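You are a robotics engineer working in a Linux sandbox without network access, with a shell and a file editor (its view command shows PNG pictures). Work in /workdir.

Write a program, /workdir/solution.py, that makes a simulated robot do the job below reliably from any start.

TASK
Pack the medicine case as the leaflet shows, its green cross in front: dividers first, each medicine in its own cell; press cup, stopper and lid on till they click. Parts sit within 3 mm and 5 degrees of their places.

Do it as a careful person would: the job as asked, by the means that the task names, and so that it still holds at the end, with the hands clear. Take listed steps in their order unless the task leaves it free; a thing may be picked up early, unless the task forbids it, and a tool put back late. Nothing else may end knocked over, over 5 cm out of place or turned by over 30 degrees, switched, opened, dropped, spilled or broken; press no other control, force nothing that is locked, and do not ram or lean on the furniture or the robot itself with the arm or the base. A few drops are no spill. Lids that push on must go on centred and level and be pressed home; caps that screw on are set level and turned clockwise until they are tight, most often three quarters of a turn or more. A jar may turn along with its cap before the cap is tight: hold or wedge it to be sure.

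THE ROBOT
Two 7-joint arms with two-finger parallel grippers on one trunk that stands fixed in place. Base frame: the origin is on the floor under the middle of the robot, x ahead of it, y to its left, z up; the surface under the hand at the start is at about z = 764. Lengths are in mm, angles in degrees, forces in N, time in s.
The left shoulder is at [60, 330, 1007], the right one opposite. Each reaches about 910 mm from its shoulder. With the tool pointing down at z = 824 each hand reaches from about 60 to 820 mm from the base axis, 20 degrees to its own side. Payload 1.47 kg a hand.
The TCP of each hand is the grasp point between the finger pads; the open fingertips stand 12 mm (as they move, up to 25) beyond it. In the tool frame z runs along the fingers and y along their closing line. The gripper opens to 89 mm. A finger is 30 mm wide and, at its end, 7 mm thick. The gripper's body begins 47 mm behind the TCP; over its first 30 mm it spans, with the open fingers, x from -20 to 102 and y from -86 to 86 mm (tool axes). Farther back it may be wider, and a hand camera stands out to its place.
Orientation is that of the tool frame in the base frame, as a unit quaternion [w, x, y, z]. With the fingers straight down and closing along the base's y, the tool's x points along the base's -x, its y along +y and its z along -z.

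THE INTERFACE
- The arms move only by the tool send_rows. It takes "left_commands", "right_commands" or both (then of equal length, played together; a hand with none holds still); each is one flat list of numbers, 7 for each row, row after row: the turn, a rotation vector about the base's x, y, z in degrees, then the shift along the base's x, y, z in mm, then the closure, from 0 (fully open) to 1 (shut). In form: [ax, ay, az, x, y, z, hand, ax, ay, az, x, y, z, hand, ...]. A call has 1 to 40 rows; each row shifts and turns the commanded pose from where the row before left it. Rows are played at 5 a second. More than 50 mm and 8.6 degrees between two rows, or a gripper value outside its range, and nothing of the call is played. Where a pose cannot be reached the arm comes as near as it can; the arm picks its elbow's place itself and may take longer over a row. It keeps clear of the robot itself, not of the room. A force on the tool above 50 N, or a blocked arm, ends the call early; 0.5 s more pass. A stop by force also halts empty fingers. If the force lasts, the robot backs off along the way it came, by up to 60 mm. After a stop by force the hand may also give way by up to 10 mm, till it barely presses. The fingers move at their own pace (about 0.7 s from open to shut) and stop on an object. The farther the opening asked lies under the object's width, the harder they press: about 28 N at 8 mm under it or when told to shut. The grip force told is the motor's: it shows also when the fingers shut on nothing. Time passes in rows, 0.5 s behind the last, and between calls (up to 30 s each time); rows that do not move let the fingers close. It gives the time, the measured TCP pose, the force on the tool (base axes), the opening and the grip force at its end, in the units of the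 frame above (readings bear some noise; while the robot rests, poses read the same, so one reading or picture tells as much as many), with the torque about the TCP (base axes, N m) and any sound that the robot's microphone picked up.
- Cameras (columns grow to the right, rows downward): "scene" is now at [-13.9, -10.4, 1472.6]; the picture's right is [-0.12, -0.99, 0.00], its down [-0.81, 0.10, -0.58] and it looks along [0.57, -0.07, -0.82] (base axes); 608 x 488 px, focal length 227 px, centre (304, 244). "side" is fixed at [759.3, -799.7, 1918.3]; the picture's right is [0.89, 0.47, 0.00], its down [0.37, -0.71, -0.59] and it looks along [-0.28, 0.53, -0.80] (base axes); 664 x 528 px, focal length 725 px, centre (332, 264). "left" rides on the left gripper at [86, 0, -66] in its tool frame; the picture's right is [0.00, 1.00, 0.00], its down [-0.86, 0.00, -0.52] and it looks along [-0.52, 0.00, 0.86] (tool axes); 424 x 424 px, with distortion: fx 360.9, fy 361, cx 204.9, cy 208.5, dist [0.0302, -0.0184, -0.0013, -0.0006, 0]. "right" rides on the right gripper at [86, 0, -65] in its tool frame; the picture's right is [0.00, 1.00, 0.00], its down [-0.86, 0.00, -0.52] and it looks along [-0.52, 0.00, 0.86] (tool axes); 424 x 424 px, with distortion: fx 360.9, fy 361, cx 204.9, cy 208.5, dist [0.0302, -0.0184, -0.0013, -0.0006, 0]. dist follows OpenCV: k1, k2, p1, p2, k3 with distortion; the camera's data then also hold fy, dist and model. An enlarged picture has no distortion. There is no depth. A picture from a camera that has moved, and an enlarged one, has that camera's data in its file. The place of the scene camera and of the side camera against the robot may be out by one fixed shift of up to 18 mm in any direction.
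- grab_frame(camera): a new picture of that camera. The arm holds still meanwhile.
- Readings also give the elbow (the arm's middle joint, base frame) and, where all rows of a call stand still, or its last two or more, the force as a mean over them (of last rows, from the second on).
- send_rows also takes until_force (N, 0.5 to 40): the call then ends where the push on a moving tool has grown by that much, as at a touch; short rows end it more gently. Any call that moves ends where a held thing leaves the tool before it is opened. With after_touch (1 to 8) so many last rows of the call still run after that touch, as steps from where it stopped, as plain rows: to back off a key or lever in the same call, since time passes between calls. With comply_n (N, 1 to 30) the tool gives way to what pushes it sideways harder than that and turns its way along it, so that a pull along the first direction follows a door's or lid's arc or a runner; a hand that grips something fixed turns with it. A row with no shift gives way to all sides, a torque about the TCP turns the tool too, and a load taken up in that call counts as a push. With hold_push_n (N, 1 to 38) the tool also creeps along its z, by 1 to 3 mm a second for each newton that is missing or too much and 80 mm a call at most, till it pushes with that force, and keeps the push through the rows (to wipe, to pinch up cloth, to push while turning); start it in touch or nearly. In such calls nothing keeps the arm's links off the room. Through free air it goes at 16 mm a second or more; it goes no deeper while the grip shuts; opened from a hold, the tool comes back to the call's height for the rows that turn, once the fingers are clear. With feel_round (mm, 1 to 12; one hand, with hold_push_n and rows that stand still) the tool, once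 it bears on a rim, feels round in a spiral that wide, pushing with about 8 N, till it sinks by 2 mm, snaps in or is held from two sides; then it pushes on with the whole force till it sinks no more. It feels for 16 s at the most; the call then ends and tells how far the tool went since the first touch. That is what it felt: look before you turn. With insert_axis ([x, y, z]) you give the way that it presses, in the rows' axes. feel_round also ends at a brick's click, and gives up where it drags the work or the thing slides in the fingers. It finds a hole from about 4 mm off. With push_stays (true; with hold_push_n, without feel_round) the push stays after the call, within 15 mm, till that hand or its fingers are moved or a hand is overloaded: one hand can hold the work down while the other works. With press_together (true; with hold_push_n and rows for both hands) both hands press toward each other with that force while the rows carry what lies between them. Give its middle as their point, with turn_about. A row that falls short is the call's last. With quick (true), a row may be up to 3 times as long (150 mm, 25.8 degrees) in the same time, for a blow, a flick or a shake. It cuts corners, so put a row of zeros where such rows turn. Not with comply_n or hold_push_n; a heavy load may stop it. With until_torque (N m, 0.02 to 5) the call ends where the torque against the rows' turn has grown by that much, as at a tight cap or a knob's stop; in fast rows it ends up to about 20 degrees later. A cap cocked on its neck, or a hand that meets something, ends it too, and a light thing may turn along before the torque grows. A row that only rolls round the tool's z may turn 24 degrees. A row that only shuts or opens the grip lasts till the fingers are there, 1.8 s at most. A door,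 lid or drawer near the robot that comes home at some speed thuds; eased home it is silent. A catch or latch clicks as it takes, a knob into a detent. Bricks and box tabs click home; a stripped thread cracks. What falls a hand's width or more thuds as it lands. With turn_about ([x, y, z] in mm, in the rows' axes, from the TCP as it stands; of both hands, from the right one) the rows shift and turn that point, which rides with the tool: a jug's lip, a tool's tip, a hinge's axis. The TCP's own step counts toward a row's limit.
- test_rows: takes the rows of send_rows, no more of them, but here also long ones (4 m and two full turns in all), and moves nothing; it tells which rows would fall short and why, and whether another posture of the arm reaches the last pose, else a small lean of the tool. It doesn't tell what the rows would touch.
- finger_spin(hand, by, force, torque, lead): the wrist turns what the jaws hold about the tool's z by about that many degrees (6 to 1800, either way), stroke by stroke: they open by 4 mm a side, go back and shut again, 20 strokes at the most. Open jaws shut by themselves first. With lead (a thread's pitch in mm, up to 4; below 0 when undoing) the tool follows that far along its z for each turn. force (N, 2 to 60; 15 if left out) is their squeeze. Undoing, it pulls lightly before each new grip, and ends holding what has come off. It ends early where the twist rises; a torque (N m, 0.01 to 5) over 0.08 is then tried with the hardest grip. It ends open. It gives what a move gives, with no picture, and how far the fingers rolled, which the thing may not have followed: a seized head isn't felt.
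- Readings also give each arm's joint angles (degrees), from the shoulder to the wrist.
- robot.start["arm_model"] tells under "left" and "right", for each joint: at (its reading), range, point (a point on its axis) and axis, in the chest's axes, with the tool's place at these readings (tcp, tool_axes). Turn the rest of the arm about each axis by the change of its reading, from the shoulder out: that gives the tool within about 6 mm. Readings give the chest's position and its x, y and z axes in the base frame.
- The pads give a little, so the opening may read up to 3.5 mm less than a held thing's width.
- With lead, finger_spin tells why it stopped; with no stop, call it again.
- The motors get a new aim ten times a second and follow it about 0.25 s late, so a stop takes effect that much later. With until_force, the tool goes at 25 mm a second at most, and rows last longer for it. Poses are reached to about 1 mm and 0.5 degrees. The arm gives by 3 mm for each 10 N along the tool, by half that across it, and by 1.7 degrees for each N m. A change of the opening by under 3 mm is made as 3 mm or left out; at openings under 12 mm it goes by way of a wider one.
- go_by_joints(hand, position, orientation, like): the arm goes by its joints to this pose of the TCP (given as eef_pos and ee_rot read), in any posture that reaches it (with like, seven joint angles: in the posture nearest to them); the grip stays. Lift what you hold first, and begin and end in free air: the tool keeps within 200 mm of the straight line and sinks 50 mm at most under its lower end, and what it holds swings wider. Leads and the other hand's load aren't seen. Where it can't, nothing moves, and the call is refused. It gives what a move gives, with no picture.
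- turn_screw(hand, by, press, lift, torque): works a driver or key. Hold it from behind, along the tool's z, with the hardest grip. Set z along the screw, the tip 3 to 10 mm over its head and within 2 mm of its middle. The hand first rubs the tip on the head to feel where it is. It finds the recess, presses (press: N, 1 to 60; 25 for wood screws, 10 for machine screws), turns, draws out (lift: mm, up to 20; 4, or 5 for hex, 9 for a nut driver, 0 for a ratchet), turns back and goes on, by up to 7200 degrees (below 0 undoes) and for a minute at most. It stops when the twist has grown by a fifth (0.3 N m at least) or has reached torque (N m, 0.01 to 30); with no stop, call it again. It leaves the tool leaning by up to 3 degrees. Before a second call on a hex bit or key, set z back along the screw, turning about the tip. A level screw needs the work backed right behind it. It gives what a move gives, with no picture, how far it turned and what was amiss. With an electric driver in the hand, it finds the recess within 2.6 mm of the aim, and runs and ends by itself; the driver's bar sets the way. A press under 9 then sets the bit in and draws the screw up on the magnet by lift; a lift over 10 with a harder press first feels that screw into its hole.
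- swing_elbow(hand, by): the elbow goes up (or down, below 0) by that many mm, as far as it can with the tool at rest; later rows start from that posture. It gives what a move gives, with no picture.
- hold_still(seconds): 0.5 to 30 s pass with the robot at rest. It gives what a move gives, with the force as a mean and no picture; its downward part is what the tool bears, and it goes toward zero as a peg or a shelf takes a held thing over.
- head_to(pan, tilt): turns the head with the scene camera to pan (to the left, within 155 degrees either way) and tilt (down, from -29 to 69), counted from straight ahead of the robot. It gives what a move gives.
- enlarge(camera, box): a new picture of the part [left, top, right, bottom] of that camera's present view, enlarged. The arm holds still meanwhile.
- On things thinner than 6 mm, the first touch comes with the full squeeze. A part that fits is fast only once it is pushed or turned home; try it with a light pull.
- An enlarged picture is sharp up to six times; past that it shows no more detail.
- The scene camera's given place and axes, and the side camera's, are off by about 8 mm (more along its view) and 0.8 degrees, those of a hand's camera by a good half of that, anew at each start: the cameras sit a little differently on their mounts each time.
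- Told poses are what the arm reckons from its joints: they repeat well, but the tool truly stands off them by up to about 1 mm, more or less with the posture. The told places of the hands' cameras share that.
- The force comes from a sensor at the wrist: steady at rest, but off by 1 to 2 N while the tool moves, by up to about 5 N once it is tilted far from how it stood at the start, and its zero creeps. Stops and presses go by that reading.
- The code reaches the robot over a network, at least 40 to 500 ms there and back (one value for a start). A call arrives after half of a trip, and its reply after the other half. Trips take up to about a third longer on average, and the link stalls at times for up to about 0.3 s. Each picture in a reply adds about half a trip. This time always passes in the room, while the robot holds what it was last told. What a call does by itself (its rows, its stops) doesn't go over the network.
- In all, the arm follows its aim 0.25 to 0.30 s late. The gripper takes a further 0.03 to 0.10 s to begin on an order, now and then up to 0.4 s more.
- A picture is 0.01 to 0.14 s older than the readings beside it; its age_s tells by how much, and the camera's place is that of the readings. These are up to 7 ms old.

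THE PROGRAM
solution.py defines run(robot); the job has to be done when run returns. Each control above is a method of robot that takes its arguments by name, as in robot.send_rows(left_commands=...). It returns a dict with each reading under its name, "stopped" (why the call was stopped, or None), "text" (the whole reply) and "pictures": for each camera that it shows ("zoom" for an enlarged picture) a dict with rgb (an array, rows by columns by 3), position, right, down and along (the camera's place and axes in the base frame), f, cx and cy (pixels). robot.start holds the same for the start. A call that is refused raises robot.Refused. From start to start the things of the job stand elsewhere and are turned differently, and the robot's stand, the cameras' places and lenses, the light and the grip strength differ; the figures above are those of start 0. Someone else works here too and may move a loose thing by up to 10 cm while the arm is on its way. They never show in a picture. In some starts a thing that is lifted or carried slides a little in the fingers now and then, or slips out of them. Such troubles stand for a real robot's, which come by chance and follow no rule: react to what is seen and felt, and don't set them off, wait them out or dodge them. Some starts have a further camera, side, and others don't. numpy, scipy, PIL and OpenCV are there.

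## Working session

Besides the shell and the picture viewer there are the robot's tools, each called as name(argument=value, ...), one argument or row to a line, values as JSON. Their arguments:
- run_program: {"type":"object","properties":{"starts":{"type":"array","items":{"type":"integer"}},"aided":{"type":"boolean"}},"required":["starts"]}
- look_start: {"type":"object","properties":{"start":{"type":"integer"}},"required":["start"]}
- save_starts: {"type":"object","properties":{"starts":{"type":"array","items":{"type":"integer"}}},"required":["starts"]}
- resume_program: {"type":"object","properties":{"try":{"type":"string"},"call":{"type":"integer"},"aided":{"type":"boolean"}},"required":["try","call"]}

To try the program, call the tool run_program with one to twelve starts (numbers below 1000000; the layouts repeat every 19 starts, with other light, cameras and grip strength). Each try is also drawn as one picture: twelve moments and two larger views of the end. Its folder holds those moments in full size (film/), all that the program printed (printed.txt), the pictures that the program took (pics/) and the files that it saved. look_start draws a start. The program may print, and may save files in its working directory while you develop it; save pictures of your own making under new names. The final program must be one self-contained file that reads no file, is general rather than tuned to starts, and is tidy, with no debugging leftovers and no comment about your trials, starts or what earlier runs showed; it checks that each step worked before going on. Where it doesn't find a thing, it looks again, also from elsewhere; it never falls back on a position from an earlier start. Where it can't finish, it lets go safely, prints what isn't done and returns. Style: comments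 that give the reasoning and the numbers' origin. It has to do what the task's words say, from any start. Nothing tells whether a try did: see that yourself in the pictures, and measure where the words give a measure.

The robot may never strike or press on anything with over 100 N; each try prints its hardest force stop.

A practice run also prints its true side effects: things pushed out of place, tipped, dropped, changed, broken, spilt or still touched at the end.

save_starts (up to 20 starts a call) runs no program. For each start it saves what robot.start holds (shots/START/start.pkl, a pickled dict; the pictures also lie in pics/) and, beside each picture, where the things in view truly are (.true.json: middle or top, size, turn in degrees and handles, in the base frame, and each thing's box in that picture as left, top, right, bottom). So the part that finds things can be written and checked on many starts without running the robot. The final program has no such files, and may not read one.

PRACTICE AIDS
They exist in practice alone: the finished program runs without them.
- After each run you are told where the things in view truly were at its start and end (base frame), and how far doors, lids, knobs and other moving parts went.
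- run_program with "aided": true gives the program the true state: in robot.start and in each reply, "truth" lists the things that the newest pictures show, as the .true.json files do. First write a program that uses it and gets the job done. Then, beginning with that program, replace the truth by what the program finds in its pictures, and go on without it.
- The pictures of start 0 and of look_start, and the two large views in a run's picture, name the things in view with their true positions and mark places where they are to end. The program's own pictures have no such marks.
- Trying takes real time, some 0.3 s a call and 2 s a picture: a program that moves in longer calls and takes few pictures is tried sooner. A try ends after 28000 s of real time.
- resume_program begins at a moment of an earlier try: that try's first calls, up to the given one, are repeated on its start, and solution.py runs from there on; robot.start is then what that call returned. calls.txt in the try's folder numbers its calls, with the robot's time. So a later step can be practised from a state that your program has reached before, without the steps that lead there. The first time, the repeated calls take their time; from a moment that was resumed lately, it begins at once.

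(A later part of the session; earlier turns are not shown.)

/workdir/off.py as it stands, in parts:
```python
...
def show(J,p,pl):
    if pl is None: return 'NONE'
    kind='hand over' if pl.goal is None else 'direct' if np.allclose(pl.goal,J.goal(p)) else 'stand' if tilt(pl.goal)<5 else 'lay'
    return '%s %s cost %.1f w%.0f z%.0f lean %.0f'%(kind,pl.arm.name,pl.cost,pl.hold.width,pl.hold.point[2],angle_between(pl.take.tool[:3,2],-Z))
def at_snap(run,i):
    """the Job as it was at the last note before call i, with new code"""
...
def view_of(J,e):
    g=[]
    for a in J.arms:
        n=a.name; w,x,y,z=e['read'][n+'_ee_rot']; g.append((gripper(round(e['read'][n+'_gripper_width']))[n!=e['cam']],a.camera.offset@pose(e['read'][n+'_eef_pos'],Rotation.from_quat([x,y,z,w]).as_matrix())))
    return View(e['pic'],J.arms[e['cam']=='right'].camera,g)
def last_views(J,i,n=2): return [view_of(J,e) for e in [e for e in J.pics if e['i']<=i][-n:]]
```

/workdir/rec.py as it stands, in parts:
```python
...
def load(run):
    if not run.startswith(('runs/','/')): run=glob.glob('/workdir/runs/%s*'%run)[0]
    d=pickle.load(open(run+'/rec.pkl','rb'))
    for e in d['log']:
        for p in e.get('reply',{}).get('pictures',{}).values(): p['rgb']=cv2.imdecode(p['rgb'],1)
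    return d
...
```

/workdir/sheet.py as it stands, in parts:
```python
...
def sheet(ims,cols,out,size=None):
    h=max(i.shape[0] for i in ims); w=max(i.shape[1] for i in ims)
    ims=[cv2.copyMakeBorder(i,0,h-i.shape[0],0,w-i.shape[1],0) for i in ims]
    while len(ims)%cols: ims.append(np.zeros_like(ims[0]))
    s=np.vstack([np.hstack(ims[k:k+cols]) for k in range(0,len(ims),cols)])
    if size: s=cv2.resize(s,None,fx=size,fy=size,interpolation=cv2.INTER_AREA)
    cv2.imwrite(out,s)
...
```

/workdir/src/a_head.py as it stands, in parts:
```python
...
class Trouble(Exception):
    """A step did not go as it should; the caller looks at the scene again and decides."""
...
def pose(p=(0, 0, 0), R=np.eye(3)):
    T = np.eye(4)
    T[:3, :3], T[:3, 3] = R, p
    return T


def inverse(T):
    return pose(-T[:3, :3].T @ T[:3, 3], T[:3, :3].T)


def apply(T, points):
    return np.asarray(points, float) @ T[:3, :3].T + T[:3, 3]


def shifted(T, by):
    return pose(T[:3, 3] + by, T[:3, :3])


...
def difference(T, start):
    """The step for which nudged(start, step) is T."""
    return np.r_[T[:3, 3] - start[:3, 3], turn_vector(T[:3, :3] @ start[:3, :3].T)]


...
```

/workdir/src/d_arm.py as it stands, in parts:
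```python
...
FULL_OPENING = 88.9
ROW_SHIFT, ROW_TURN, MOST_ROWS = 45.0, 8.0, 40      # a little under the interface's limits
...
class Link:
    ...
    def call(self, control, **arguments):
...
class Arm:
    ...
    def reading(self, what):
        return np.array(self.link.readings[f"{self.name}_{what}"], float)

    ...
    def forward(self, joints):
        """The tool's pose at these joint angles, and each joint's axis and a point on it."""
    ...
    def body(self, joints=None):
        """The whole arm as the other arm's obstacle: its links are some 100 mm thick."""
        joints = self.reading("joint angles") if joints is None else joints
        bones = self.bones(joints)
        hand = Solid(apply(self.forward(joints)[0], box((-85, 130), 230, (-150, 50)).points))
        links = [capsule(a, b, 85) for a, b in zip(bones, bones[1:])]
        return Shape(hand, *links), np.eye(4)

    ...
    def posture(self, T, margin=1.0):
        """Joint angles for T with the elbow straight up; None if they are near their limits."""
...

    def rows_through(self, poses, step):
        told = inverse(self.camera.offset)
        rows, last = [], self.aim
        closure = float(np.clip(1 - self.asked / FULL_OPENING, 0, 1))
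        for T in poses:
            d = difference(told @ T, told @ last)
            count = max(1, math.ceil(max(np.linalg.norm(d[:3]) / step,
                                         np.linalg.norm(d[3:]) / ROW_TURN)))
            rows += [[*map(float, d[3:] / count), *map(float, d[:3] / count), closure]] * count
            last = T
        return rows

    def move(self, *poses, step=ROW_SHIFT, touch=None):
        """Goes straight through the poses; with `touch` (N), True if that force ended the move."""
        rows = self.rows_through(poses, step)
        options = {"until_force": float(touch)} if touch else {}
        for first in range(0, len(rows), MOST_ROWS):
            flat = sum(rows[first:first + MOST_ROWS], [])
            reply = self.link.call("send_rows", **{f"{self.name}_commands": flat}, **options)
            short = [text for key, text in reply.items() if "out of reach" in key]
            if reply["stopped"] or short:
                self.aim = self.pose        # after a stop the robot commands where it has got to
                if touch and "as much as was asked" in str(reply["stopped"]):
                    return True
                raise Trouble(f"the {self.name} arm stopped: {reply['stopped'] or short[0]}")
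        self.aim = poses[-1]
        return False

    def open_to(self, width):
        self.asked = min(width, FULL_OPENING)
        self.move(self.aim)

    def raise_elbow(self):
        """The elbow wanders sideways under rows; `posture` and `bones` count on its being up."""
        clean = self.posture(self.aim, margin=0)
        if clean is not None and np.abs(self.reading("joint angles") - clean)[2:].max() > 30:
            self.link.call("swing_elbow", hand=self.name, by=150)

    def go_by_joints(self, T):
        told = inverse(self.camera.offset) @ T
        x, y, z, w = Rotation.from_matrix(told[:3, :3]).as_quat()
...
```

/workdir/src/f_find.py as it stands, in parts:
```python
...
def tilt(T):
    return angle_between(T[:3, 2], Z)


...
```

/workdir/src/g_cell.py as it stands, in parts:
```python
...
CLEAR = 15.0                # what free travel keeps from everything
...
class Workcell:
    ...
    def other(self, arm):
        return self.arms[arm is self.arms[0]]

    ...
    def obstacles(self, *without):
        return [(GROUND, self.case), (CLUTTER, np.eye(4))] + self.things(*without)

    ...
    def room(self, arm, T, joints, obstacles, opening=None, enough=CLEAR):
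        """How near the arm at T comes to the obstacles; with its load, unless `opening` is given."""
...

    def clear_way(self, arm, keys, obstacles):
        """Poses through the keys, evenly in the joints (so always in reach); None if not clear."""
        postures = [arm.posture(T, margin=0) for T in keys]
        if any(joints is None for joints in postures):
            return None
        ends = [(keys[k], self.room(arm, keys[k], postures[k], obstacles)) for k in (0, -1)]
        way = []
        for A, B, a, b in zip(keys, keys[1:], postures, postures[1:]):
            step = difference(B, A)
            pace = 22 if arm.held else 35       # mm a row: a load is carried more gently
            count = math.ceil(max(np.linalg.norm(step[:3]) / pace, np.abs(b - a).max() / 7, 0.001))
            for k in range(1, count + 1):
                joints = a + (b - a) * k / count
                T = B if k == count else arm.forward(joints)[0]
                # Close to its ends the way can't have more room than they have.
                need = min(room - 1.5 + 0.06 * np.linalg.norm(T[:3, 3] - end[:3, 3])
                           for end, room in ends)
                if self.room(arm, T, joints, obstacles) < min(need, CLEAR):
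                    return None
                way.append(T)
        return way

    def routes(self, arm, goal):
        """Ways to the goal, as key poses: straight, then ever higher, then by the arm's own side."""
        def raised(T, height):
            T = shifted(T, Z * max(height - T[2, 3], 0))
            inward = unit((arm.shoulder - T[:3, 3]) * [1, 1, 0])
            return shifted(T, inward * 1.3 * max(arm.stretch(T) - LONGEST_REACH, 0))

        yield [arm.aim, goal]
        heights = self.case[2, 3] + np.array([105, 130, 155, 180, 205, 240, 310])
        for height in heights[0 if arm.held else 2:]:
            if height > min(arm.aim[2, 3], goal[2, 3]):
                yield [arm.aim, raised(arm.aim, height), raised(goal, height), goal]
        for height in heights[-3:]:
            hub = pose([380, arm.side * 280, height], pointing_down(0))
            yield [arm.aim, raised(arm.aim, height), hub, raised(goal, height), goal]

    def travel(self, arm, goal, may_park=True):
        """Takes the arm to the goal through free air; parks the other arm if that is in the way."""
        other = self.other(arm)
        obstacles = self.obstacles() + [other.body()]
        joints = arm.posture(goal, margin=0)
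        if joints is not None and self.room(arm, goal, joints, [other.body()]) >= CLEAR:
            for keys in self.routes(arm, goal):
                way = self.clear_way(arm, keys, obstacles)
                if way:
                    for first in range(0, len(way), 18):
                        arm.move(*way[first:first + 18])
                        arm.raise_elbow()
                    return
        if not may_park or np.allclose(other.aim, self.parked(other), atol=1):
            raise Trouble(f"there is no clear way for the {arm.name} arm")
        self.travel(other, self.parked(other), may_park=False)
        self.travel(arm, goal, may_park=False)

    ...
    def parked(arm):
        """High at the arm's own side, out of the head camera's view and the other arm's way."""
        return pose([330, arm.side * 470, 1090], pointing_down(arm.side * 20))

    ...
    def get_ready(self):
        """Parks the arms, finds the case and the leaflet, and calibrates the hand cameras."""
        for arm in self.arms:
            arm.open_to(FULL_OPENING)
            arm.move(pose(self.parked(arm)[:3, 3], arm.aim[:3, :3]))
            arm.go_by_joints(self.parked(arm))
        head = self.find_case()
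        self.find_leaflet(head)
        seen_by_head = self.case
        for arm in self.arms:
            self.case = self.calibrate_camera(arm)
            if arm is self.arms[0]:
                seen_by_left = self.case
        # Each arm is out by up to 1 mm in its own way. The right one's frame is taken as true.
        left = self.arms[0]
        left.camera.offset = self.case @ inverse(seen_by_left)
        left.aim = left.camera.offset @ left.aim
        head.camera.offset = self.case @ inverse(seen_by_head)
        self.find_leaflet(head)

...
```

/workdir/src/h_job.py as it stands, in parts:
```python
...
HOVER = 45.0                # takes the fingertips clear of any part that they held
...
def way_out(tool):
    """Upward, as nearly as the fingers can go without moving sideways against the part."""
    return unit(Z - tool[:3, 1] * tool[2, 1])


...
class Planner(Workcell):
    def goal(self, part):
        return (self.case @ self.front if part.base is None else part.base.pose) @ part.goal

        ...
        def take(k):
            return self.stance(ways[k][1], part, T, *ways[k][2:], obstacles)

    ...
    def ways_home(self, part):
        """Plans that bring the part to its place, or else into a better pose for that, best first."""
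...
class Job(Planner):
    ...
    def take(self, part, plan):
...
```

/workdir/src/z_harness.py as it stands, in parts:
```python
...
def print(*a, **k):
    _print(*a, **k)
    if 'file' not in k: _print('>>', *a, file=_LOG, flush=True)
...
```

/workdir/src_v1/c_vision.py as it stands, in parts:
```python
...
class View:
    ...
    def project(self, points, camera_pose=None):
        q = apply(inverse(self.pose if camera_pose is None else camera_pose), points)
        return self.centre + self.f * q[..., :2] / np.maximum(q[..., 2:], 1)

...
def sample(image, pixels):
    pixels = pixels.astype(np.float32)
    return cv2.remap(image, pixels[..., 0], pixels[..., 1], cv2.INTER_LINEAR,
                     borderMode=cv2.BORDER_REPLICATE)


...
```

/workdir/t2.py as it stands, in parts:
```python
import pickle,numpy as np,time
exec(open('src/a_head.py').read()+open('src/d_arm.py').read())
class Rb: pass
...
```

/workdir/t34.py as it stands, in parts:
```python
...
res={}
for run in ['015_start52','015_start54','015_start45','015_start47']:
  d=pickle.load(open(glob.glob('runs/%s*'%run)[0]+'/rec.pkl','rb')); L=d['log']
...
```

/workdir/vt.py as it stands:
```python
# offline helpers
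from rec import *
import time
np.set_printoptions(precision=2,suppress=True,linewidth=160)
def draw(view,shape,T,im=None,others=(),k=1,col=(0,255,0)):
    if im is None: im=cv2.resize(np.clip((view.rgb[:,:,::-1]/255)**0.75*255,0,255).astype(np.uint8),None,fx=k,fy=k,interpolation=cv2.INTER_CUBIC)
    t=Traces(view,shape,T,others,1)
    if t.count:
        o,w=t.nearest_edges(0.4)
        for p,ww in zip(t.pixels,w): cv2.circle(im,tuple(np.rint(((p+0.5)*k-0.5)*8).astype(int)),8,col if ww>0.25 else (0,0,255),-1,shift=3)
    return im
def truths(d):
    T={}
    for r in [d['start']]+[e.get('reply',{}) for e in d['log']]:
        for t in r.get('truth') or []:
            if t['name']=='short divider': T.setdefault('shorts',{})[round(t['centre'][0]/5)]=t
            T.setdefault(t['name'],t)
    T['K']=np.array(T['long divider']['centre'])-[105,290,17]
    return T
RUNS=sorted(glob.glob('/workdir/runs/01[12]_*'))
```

```bash
cd /workdir && cat dv.py | head -40; cat > t36.py <<'EOF'
exec(open('off.py').read())
d=load('015_start54'); 
i=[s['i'] for s in d['snaps'] if s['tag']=='measure short divider 3'][0]
J=at_snap(d,i+1); V=last_views(J,i,2)
J0=at_snap(d,[s['i'] for s in d['snaps'] if s['tag']=='measure long divider'][0]+1)
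print(J.case[:3,3],[ (p.name,p.pose[:3,3]) for p in J0.parts[:4]])
# orthophoto at rack-top height
ims=[]
V+= [view_of(J,e) for e in J.pics if e['tag'].startswith('calib')][-6:-5]
for v in V:
    xs,ys=np.meshgrid(np.arange(150,-100,-0.5),np.arange(375,150,-0.5),indexing='ij')
    px=v.project(apply(J.case,np.dstack([xs,ys,np.full(xs.shape,12.)])))
    im=sample(v.rgb,px).astype(np.uint8)[:,:,::-1].copy()
    for x in range(150,-100,-25): cv2.putText(im,str(x),(0,int((150-x)*2)+4),0,0.35,(255,255,255),1); cv2.line(im,(25,int((150-x)*2)),(35,int((150-x)*2)),(255,255,255))
    for y in range(375,150,-25): cv2.putText(im,str(y),(int((375-y)*2)-10,495),0,0.35,(255,255,255),1); cv2.line(im,(int((375-y)*2),475),(int((375-y)*2),485),(255,255,255))
    ims.append(im)
cv2.imwrite('v/a.png',np.hstack(ims))
EOF
python3 t36.py
```

```text
# offline vision helpers: calibrated views of a recorded run
import os
for f in ['a_head','b_shapes','c_vision','d_arm','e_parts','f_find','g_cell','h_job']: exec(open(f'/workdir/src/{f}.py').read())
exec(open('/workdir/vt.py').read())
TN={'plasters':'plaster carton','tablet tube':'tablet tube','gauze':'gauze roll','syrup':'cough syrup bottle','stopper':'tube stopper','cup':'dosing cup','balm':'balm jar','lotion':'lotion bottle','saline':'saline carton','eye drops':'eye drop bottle','lid':'case lid','long divider':'long divider'}
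FING=Shape(box(31,(44,57),(-30,12)),box(31,(-57,-44),(-30,12)))
def prepared(run):
    d=load(run); Tt=truths(d); P=pics(d); K=pose(Tt['K']); cams={c:Camera(c) for c in ('left','right','scene')}
    for e in P:
        g=[]
        if e['cam']!='scene':
            w,x,y,z=e['read'][e['cam']+'_ee_rot']; g=[(FING,pose(e['read'][e['cam']+'_eef_pos'],Rotation.from_quat([x,y,z,w]).as_matrix()))]
        e['view']=View(e['pic'],cams[e['cam']],g)
    cal=pickle.load(open(run+'/cal.pkl','rb'))
    for c in cal: cams[c].seat=cal[c][0]; cams[c].white=(np.exp(np.median(cal[c][2],axis=0))-14).astype(np.float32); cams[c].K=cal[c][1]
    return d,Tt,P,cams
[628.19   8.91 771.88] [('long divider', array([733.98, 300.41, 771.67])), ('short divider 1', array([615.83, 219.64, 772.8 ])), ('short divider 2', array([567.88, 221.42, 775.61])), ('short divider 3', array([658.43, 220.26, 775.8 ]))]
```

View /workdir/v/a.png

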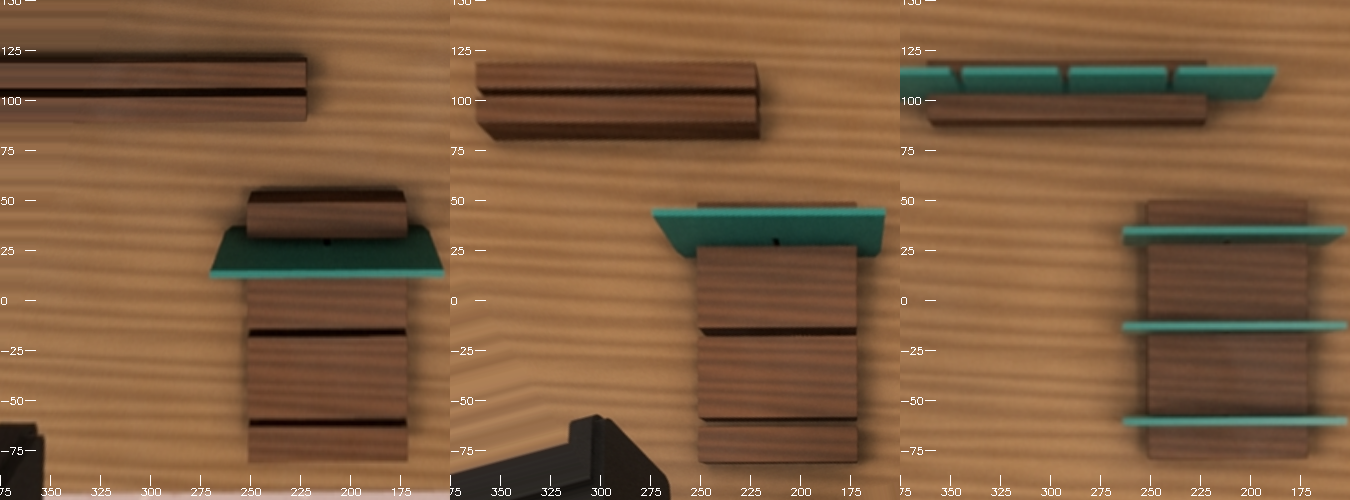

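```bash
cd /workdir && cat > t37.py <<'EOF'
exec(open('off.py').read())
ims=[]
for run in ['015_start42','015_start38','015_start54','015_start50']:
    d=load(run)
    I=[s['i'] for s in d['snaps'] if s['tag']=='measure tablet tube']
    for i in I[:2 if '38' in run else 1]:
        J=at_snap(d,i); p=J.P['tablet tube']
        for v in last_views(J,i,2):
            c=v.project(apply(p.pose,p.shape.middle)).astype(int); c=np.clip(c,75,v.size-75)
            ims.append(cv2.resize(v.rgb[c[1]-75:c[1]+75,c[0]-75:c[0]+75,::-1].astype(np.uint8),(280,280),interpolation=cv2.INTER_CUBIC))
sheet(ims,5,'v/a.png')
EOF
python3 t37.py
```

```text
(no output)
```

View /workdir/v/a.png

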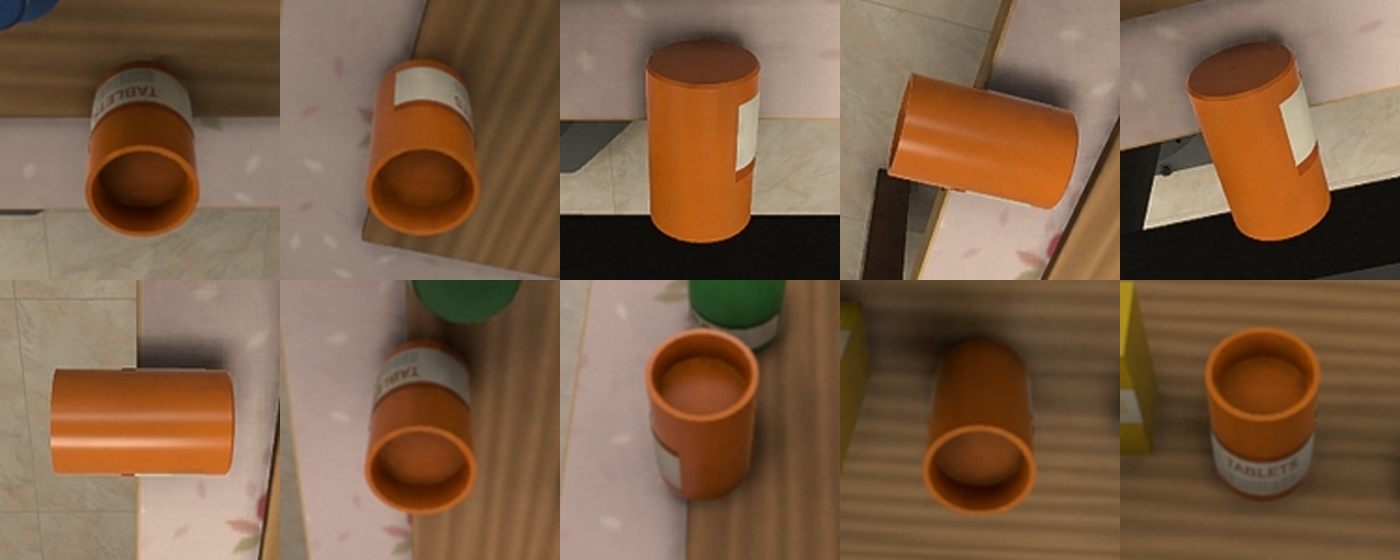

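```bash
cd /workdir && grep -n -B2 "no clear way" runs/015_start38/log.txt | head -4 | cut -c1-140; grep -n -B2 "no clear way" runs/015_start47/log.txt | head -4 | cut -c1-140; cat > t38.py <<'EOF'
exec(open('off.py').read())
np.set_printoptions(precision=0,suppress=True,linewidth=200)
for run,name in (('015_start38','tablet tube'),('015_start47','syrup')):
    d=load(run)
    i=[s['i'] for s in d['snaps'] if s['tag']=='plan '+name][-1 if '38' in run else 3]
    J=at_snap(d,i); p=J.P[name]; pl=next(J.ways_home(p)); print(run,i,show(J,p,pl),p.pose[:3,3],tilt(p.pose))
    arm=pl.arm; tool=pl.take.tool; goal=shifted(tool,way_out(tool)*HOVER); other=J.other(arm)
    print('goal',goal[:3,3],goal[:3,2]*100,arm.posture(goal,0),'aim',arm.aim[:3,3],arm.posture(arm.aim,0),'other',other.aim[:3,3])
    j=arm.posture(goal,0); print('room other',J.room(arm,goal,j,[other.body()]),J.room(arm,goal,j,[other.body(other.posture(J.parked(other)))]), 'room',J.room(arm,goal,j,J.obstacles()))
    for keys in J.routes(arm,goal):
        print([ (k[2,3].round(), arm.posture(k,0) is not None) for k in keys], J.clear_way(arm,keys,J.obstacles()+[other.body()]) is not None, J.clear_way(arm,keys,J.obstacles()) is not None)
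EOF
python3 t38.py
```

```text
115-c303 t570 off tablet tube [-186.  -270.9  -22.9] 89.9
116-c303 t570 plan tablet tube left 10.9 36 False False 20
117:>> tablet tube: there is no clear way for the left arm
--
103-c256 t466 hover syrup at [ 398.6 -489.3  785.6] tilt 90.1 e0.72 c0.51 s1.0
104-c259 t472 closed syrup False 38.1 26.6 [ 0.4  0.6  0.3 -0.  -0.2  0.1]
105:>> syrup: there is no clear way for the right arm
--
015_start38 358 stand left cost 10.9 w36 z49 lean 19 [ 299. -287.  782.] 89.23685550922599
goal [ 245. -286.  842.] [ 33.  -0. -94.] [ 79.  38.   0.  86. -23.  54. -88.] aim [ 577.  141. 1077.] [10. 21.  0. 74. 23. 94. 70.] other [ 270. -245.  918.]
room other -81.97499382742245 -6.308610854404833 room 15.0
[(np.float64(1077.0), True), (np.float64(842.0), True)] False True
[(np.float64(1077.0), True), (np.float64(1077.0), True), (np.float64(928.0), True), (np.float64(842.0), True)] False True
[(np.float64(1077.0), True), (np.float64(1077.0), True), (np.float64(953.0), True), (np.float64(842.0), True)] False True
[(np.float64(1077.0), True), (np.float64(1077.0), True), (np.float64(978.0), True), (np.float64(842.0), True)] False True
[(np.float64(1077.0), True), (np.float64(1077.0), True), (np.float64(1013.0), True), (np.float64(842.0), True)] False True
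[(np.float64(1077.0), True), (np.float64(1083.0), True), (np.float64(1083.0), True), (np.float64(842.0), True)] False True
[(np.float64(1077.0), True), (np.float64(1077.0), True), (np.float64(978.0), True), (np.float64(978.0), True), (np.float64(842.0), True)] False True
[(np.float64(1077.0), True), (np.float64(1077.0), True), (np.float64(1013.0), True), (np.float64(1013.0), True), (np.float64(842.0), True)] False True
[(np.float64(1077.0), True), (np.float64(1083.0), True), (np.float64(1083.0), True), (np.float64(1083.0), True), (np.float64(842.0), True)] False True
015_start47 296 stand right cost 9.0 w40 z40 lean 19 [ 398. -490.  784.] 89.35570658822061
goal [ 398. -535.  845.] [  0.  33. -94.] [-39.   5.   0. 132.  18.  57.  40.] aim [ 438. -549.  926.] [-30.  -2.   0. 126.   0.  58.  -0.] other [ 330.  470. 1090.]
room other 15.0 15.0 room 5.007885170320492
[(np.float64(926.0), True), (np.float64(845.0), True)] True True
[(np.float64(926.0), True), (np.float64(928.0), True), (np.float64(928.0), True), (np.float64(845.0), True)] False False
[(np.float64(926.0), True), (np.float64(953.0), True), (np.float64(953.0), True), (np.float64(845.0), True)] False False
[(np.float64(926.0), True), (np.float64(978.0), True), (np.float64(978.0), True), (np.float64(845.0), True)] False False
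[(np.float64(926.0), True), (np.float64(1013.0), True), (np.float64(1013.0), True), (np.float64(845.0), True)] False False
[(np.float64(926.0), True), (np.float64(1083.0), True), (np.float64(1083.0), True), (np.float64(845.0), True)] False False
[(np.float64(926.0), True), (np.float64(978.0), True), (np.float64(978.0), True), (np.float64(978.0), True), (np.float64(845.0), True)] False False
[(np.float64(926.0), True), (np.float64(1013.0), True), (np.float64(1013.0), True), (np.float64(1013.0), True), (np.float64(845.0), True)] False False
[(np.float64(926.0), True), (np.float64(1083.0), True), (np.float64(1083.0), True), (np.float64(1083.0), True), (np.float64(845.0), True)] False False
```

```bash
cd /workdir && cp -r src src_v2 && python3 - <<'EOF'
import re
def sub(f,a,b):
    s=open(f).read(); assert s.count(a)==1,(f,a[:60],s.count(a)); open(f,'w').write(s.replace(a,b))
f='src/d_arm.py'
s=open(f).read()
i=s.index('    def rows_through(self, poses, step):')
s=s[:i]+'''    def rows_through(self, poses, step):
        closure = float(np.clip(1 - self.asked / FULL_OPENING, 0, 1))
        told, rows = inverse(self.camera.offset) @ np.array([self.aim, *poses]), []
        for A, B in zip(told, told[1:]):
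            d = difference(B, A)
            count = max(1, math.ceil(max(np.linalg.norm(d[:3]) / step, np.linalg.norm(d[3:]) / ROW_TURN)))
            # The robot takes shifts to 0.1 mm. Rounding the points, not the steps, loses nothing.
            points = np.linspace(A[:3, 3], B[:3, 3], count + 1).round(1)
            rows += [[*(d[3:] / count).tolist(), *shift, closure] for shift in np.diff(points, axis=0).tolist()]
        return rows

    def ended_early(self, reply):
        """Why the robot cut a move short, if it did. It then commands the pose that it got to."""
        why = reply["stopped"] or next((text for key, text in reply.items() if "out of reach" in key), "")
        if why:
            self.aim = self.pose
        return str(why)

    def move(self, *poses, step=ROW_SHIFT, touch=None, **options):
        """Goes straight through the poses; with `touch` (N), True if that force ended the move."""
        rows = self.rows_through(poses, step)
        if touch:
            options["until_force"] = float(touch)
        for first in range(0, len(rows), MOST_ROWS):
            options[f"{self.name}_commands"] = sum(rows[first:first + MOST_ROWS], [])
            if why := self.ended_early(self.link.call("send_rows", **options)):
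                if touch and "as much as was asked" in why:
                    return True
                raise Trouble(f"the {self.name} arm stopped: {why}")
        self.aim = poses[-1]
        return False

    def open_to(self, width):
        self.asked = min(width, FULL_OPENING)
        self.move(self.aim)

    def go_by_joints(self, T, joints):
        """Goes to T in about this posture; False if the robot refuses that."""
        told = inverse(self.camera.offset) @ T
        x, y, z, w = Rotation.from_matrix(told[:3, :3]).as_quat()
        try:
            reply = self.link.call("go_by_joints", hand=self.name, position=told[:3, 3].tolist(),
                                   orientation=[w, x, y, z], like=joints.tolist())
        except Trouble:
            return False
        if why := self.ended_early(reply):
            raise Trouble(f"the {self.name} arm stopped: {why}")
        self.aim = T
        return True
'''
open(f,'w').write(s)

f='src/g_cell.py'
s=open(f).read()
i=s.index('    def clear_way(self, arm, keys, obstacles):'); j=s.index('    def routes(self, arm, goal):')
s=s[:i]+'''    def is_clear(self, arm, way, ends, obstacles):
        """Whether there is room at each (pose, joints) of a way. Close to the way's `ends`, each
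        a point with the room that the arm has there, it can't be much more than that."""
        def needed(T):
            return min(CLEAR, *(room - 1.5 + 0.06 * np.linalg.norm(T[:3, 3] - end) for end, room in ends))

        return all(self.room(arm, T, joints, obstacles) >= needed(T) for T, joints in way)

    def follow(self, arm, keys, obstacles):
        """Goes through the key poses, evenly in the joints, if that way is clear; else False."""
        postures = [arm.posture(T, margin=0) for T in keys]
        if any(joints is None for joints in postures):
            return False
        ends = [(keys[k][:3, 3], self.room(arm, keys[k], postures[k], obstacles)) for k in (0, -1)]
        legs = [arm.way(*leg) for leg in zip(postures, postures[1:], keys[1:])]
        if not self.is_clear(arm, sum(legs, []), ends, obstacles):
            return False
        for leg in legs:
            # Under rows the arm picks its own elbow, and on a long way winds itself up. So it goes
            # by its joints, in hops short enough to leave the robot no cause for a detour.
            joints = arm.reading("joint angles")
            way, change = arm.way(joints, *leg[-1][::-1]), np.abs(leg[-1][1] - joints)
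            if change.max() > 20 and self.is_clear(arm, way, ends, obstacles):
                hops = np.array_split(np.arange(len(way)), math.ceil(change[:6].max() / 40 + 0.001))
                if all(arm.go_by_joints(*way[hop[-1]]) for hop in hops):
                    continue
                leg = leg[min(range(len(leg)), key=lambda k: np.linalg.norm(difference(leg[k][0], arm.aim))):]
            arm.move(*[T for T, _ in leg])
        return True

'''+s[j:]
open(f,'w').write(s)
sub(f,'''            for keys in self.routes(arm, goal):
                way = self.clear_way(arm, keys, obstacles)
                if way:
                    for first in range(0, len(way), 18):
                        arm.move(*way[first:first + 18])
                        arm.raise_elbow()
                    return
''','''            if any(self.follow(arm, keys, obstacles) for keys in self.routes(arm, goal)):
                return
''')
sub(f,'''            arm.go_by_joints(self.parked(arm))
''','''            arm.go_by_joints(self.parked(arm), arm.posture(self.parked(arm)))
''')
sub('src/d_arm.py','''    def rows_through(self, poses, step):''','''    def way(self, start, end, T):
        """The (pose, joints) for each row of an even move between two postures; it ends at T."""
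        length = np.linalg.norm(T[:3, 3] - self.forward(start)[0][:3, 3])
        pace = 22 if self.held else 35      # mm a row: a load is carried more gently
        count = math.ceil(max(length / pace, np.abs(end - start).max() / 7, 0.001))
        return [(self.forward(q)[0], q) for q in np.linspace(start, end, count + 1)[1:-1]] + [(T, end)]

    def rows_through(self, poses, step):''')
EOF
cat t32.py; sed -n 1,40p vt.py | cut -c1-220
```

```text
# held/measure/inspect notes against the truth
import pickle,glob,sys,numpy as np,re
np.set_printoptions(precision=1,suppress=True,linewidth=200)
import solution as S
N={'plasters':'plaster carton','tablet tube':'tablet tube','gauze':'gauze roll','syrup':'cough syrup bottle','stopper':'tube stopper','cup':'dosing cup','balm':'balm jar','lotion':'lotion bottle','saline':'saline carton','eye drops':'eye drop bottle','lid':'case lid','long divider':'long divider'}
parts={p.name:p for p in S.leaflet_steps()}
rows=[]
for run in sorted(glob.glob('runs/%s*'%sys.argv[1])):
    d=pickle.load(open(run+'/rec.pkl','rb')); L=d['log']
    for l in open(run+'/log.txt'):
        m=re.match(r'c(\d+) t\d+ (held|measure|inspect) (.*?) at \[(.*?)\] tilt ([\d.]+) e([\d.]+) c([-\d.]+)',l)
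        if not m or 'False' in l: continue
        c,what,name=int(m[1]),m[2],m[3]; p=np.array(m[4].split(),float); tl=float(m[5])
        e=[e for e in L[:c] if e['call']=='enlarge'][-2:]
        T=[t for x in e for t in x['reply'].get('truth') or []]
        cand=[t for t in T if t['name']==N.get(name,'short divider')]
        if not cand: rows.append((run[-2:],c,what,name,None,tl,None,m[6],m[7])); continue
        t=min(cand,key=lambda t:np.linalg.norm(np.array(t['centre'])-p))
        h=parts[name].shape.middle[2]
        err=p+[0,0,h]-t['centre'] if tl<15 else None
        rows.append((run[-2:],c,what,name,err,tl,t.get('tilt'),m[6],m[7]))
if len(sys.argv)>2:
    for r in rows:
        if sys.argv[2] in r[3] and r[2] in sys.argv[3]: print(*r)
else:
    for what in ('measure','held','inspect'):
        for name in parts:
            R=[r for r in rows if r[2]==what and r[3]==name and r[4] is not None and np.abs(r[4]).max()<30]
            if R:
                E=np.array([r[4] for r in R]); tt=np.array([r[5]-(r[6] or 0) for r in R])
                print('%-8s %-16s n=%3d mean'%(what,name,len(R)),E.mean(0),'sd',E.std(0),'max',np.abs(E).max(0),'tilt err max %.1f'%np.abs(tt).max())
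# offline helpers
from rec import *
import time
np.set_printoptions(precision=2,suppress=True,linewidth=160)
def draw(view,shape,T,im=None,others=(),k=1,col=(0,255,0)):
    if im is None: im=cv2.resize(np.clip((view.rgb[:,:,::-1]/255)**0.75*255,0,255).astype(np.uint8),None,fx=k,fy=k,interpolation=cv2.INTER_CUBIC)
    t=Traces(view,shape,T,others,1)
    if t.count:
        o,w=t.nearest_edges(0.4)
        for p,ww in zip(t.pixels,w): cv2.circle(im,tuple(np.rint(((p+0.5)*k-0.5)*8).astype(int)),8,col if ww>0.25 else (0,0,255),-1,shift=3)
    return im
def truths(d):
    T={}
    for r in [d['start']]+[e.get('reply',{}) for e in d['log']]:
        for t in r.get('truth') or []:
            if t['name']=='short divider': T.setdefault('shorts',{})[round(t['centre'][0]/5)]=t
            T.setdefault(t['name'],t)
    T['K']=np.array(T['long divider']['centre'])-[105,290,17]
    return T
RUNS=sorted(glob.glob('/workdir/runs/01[12]_*'))
```

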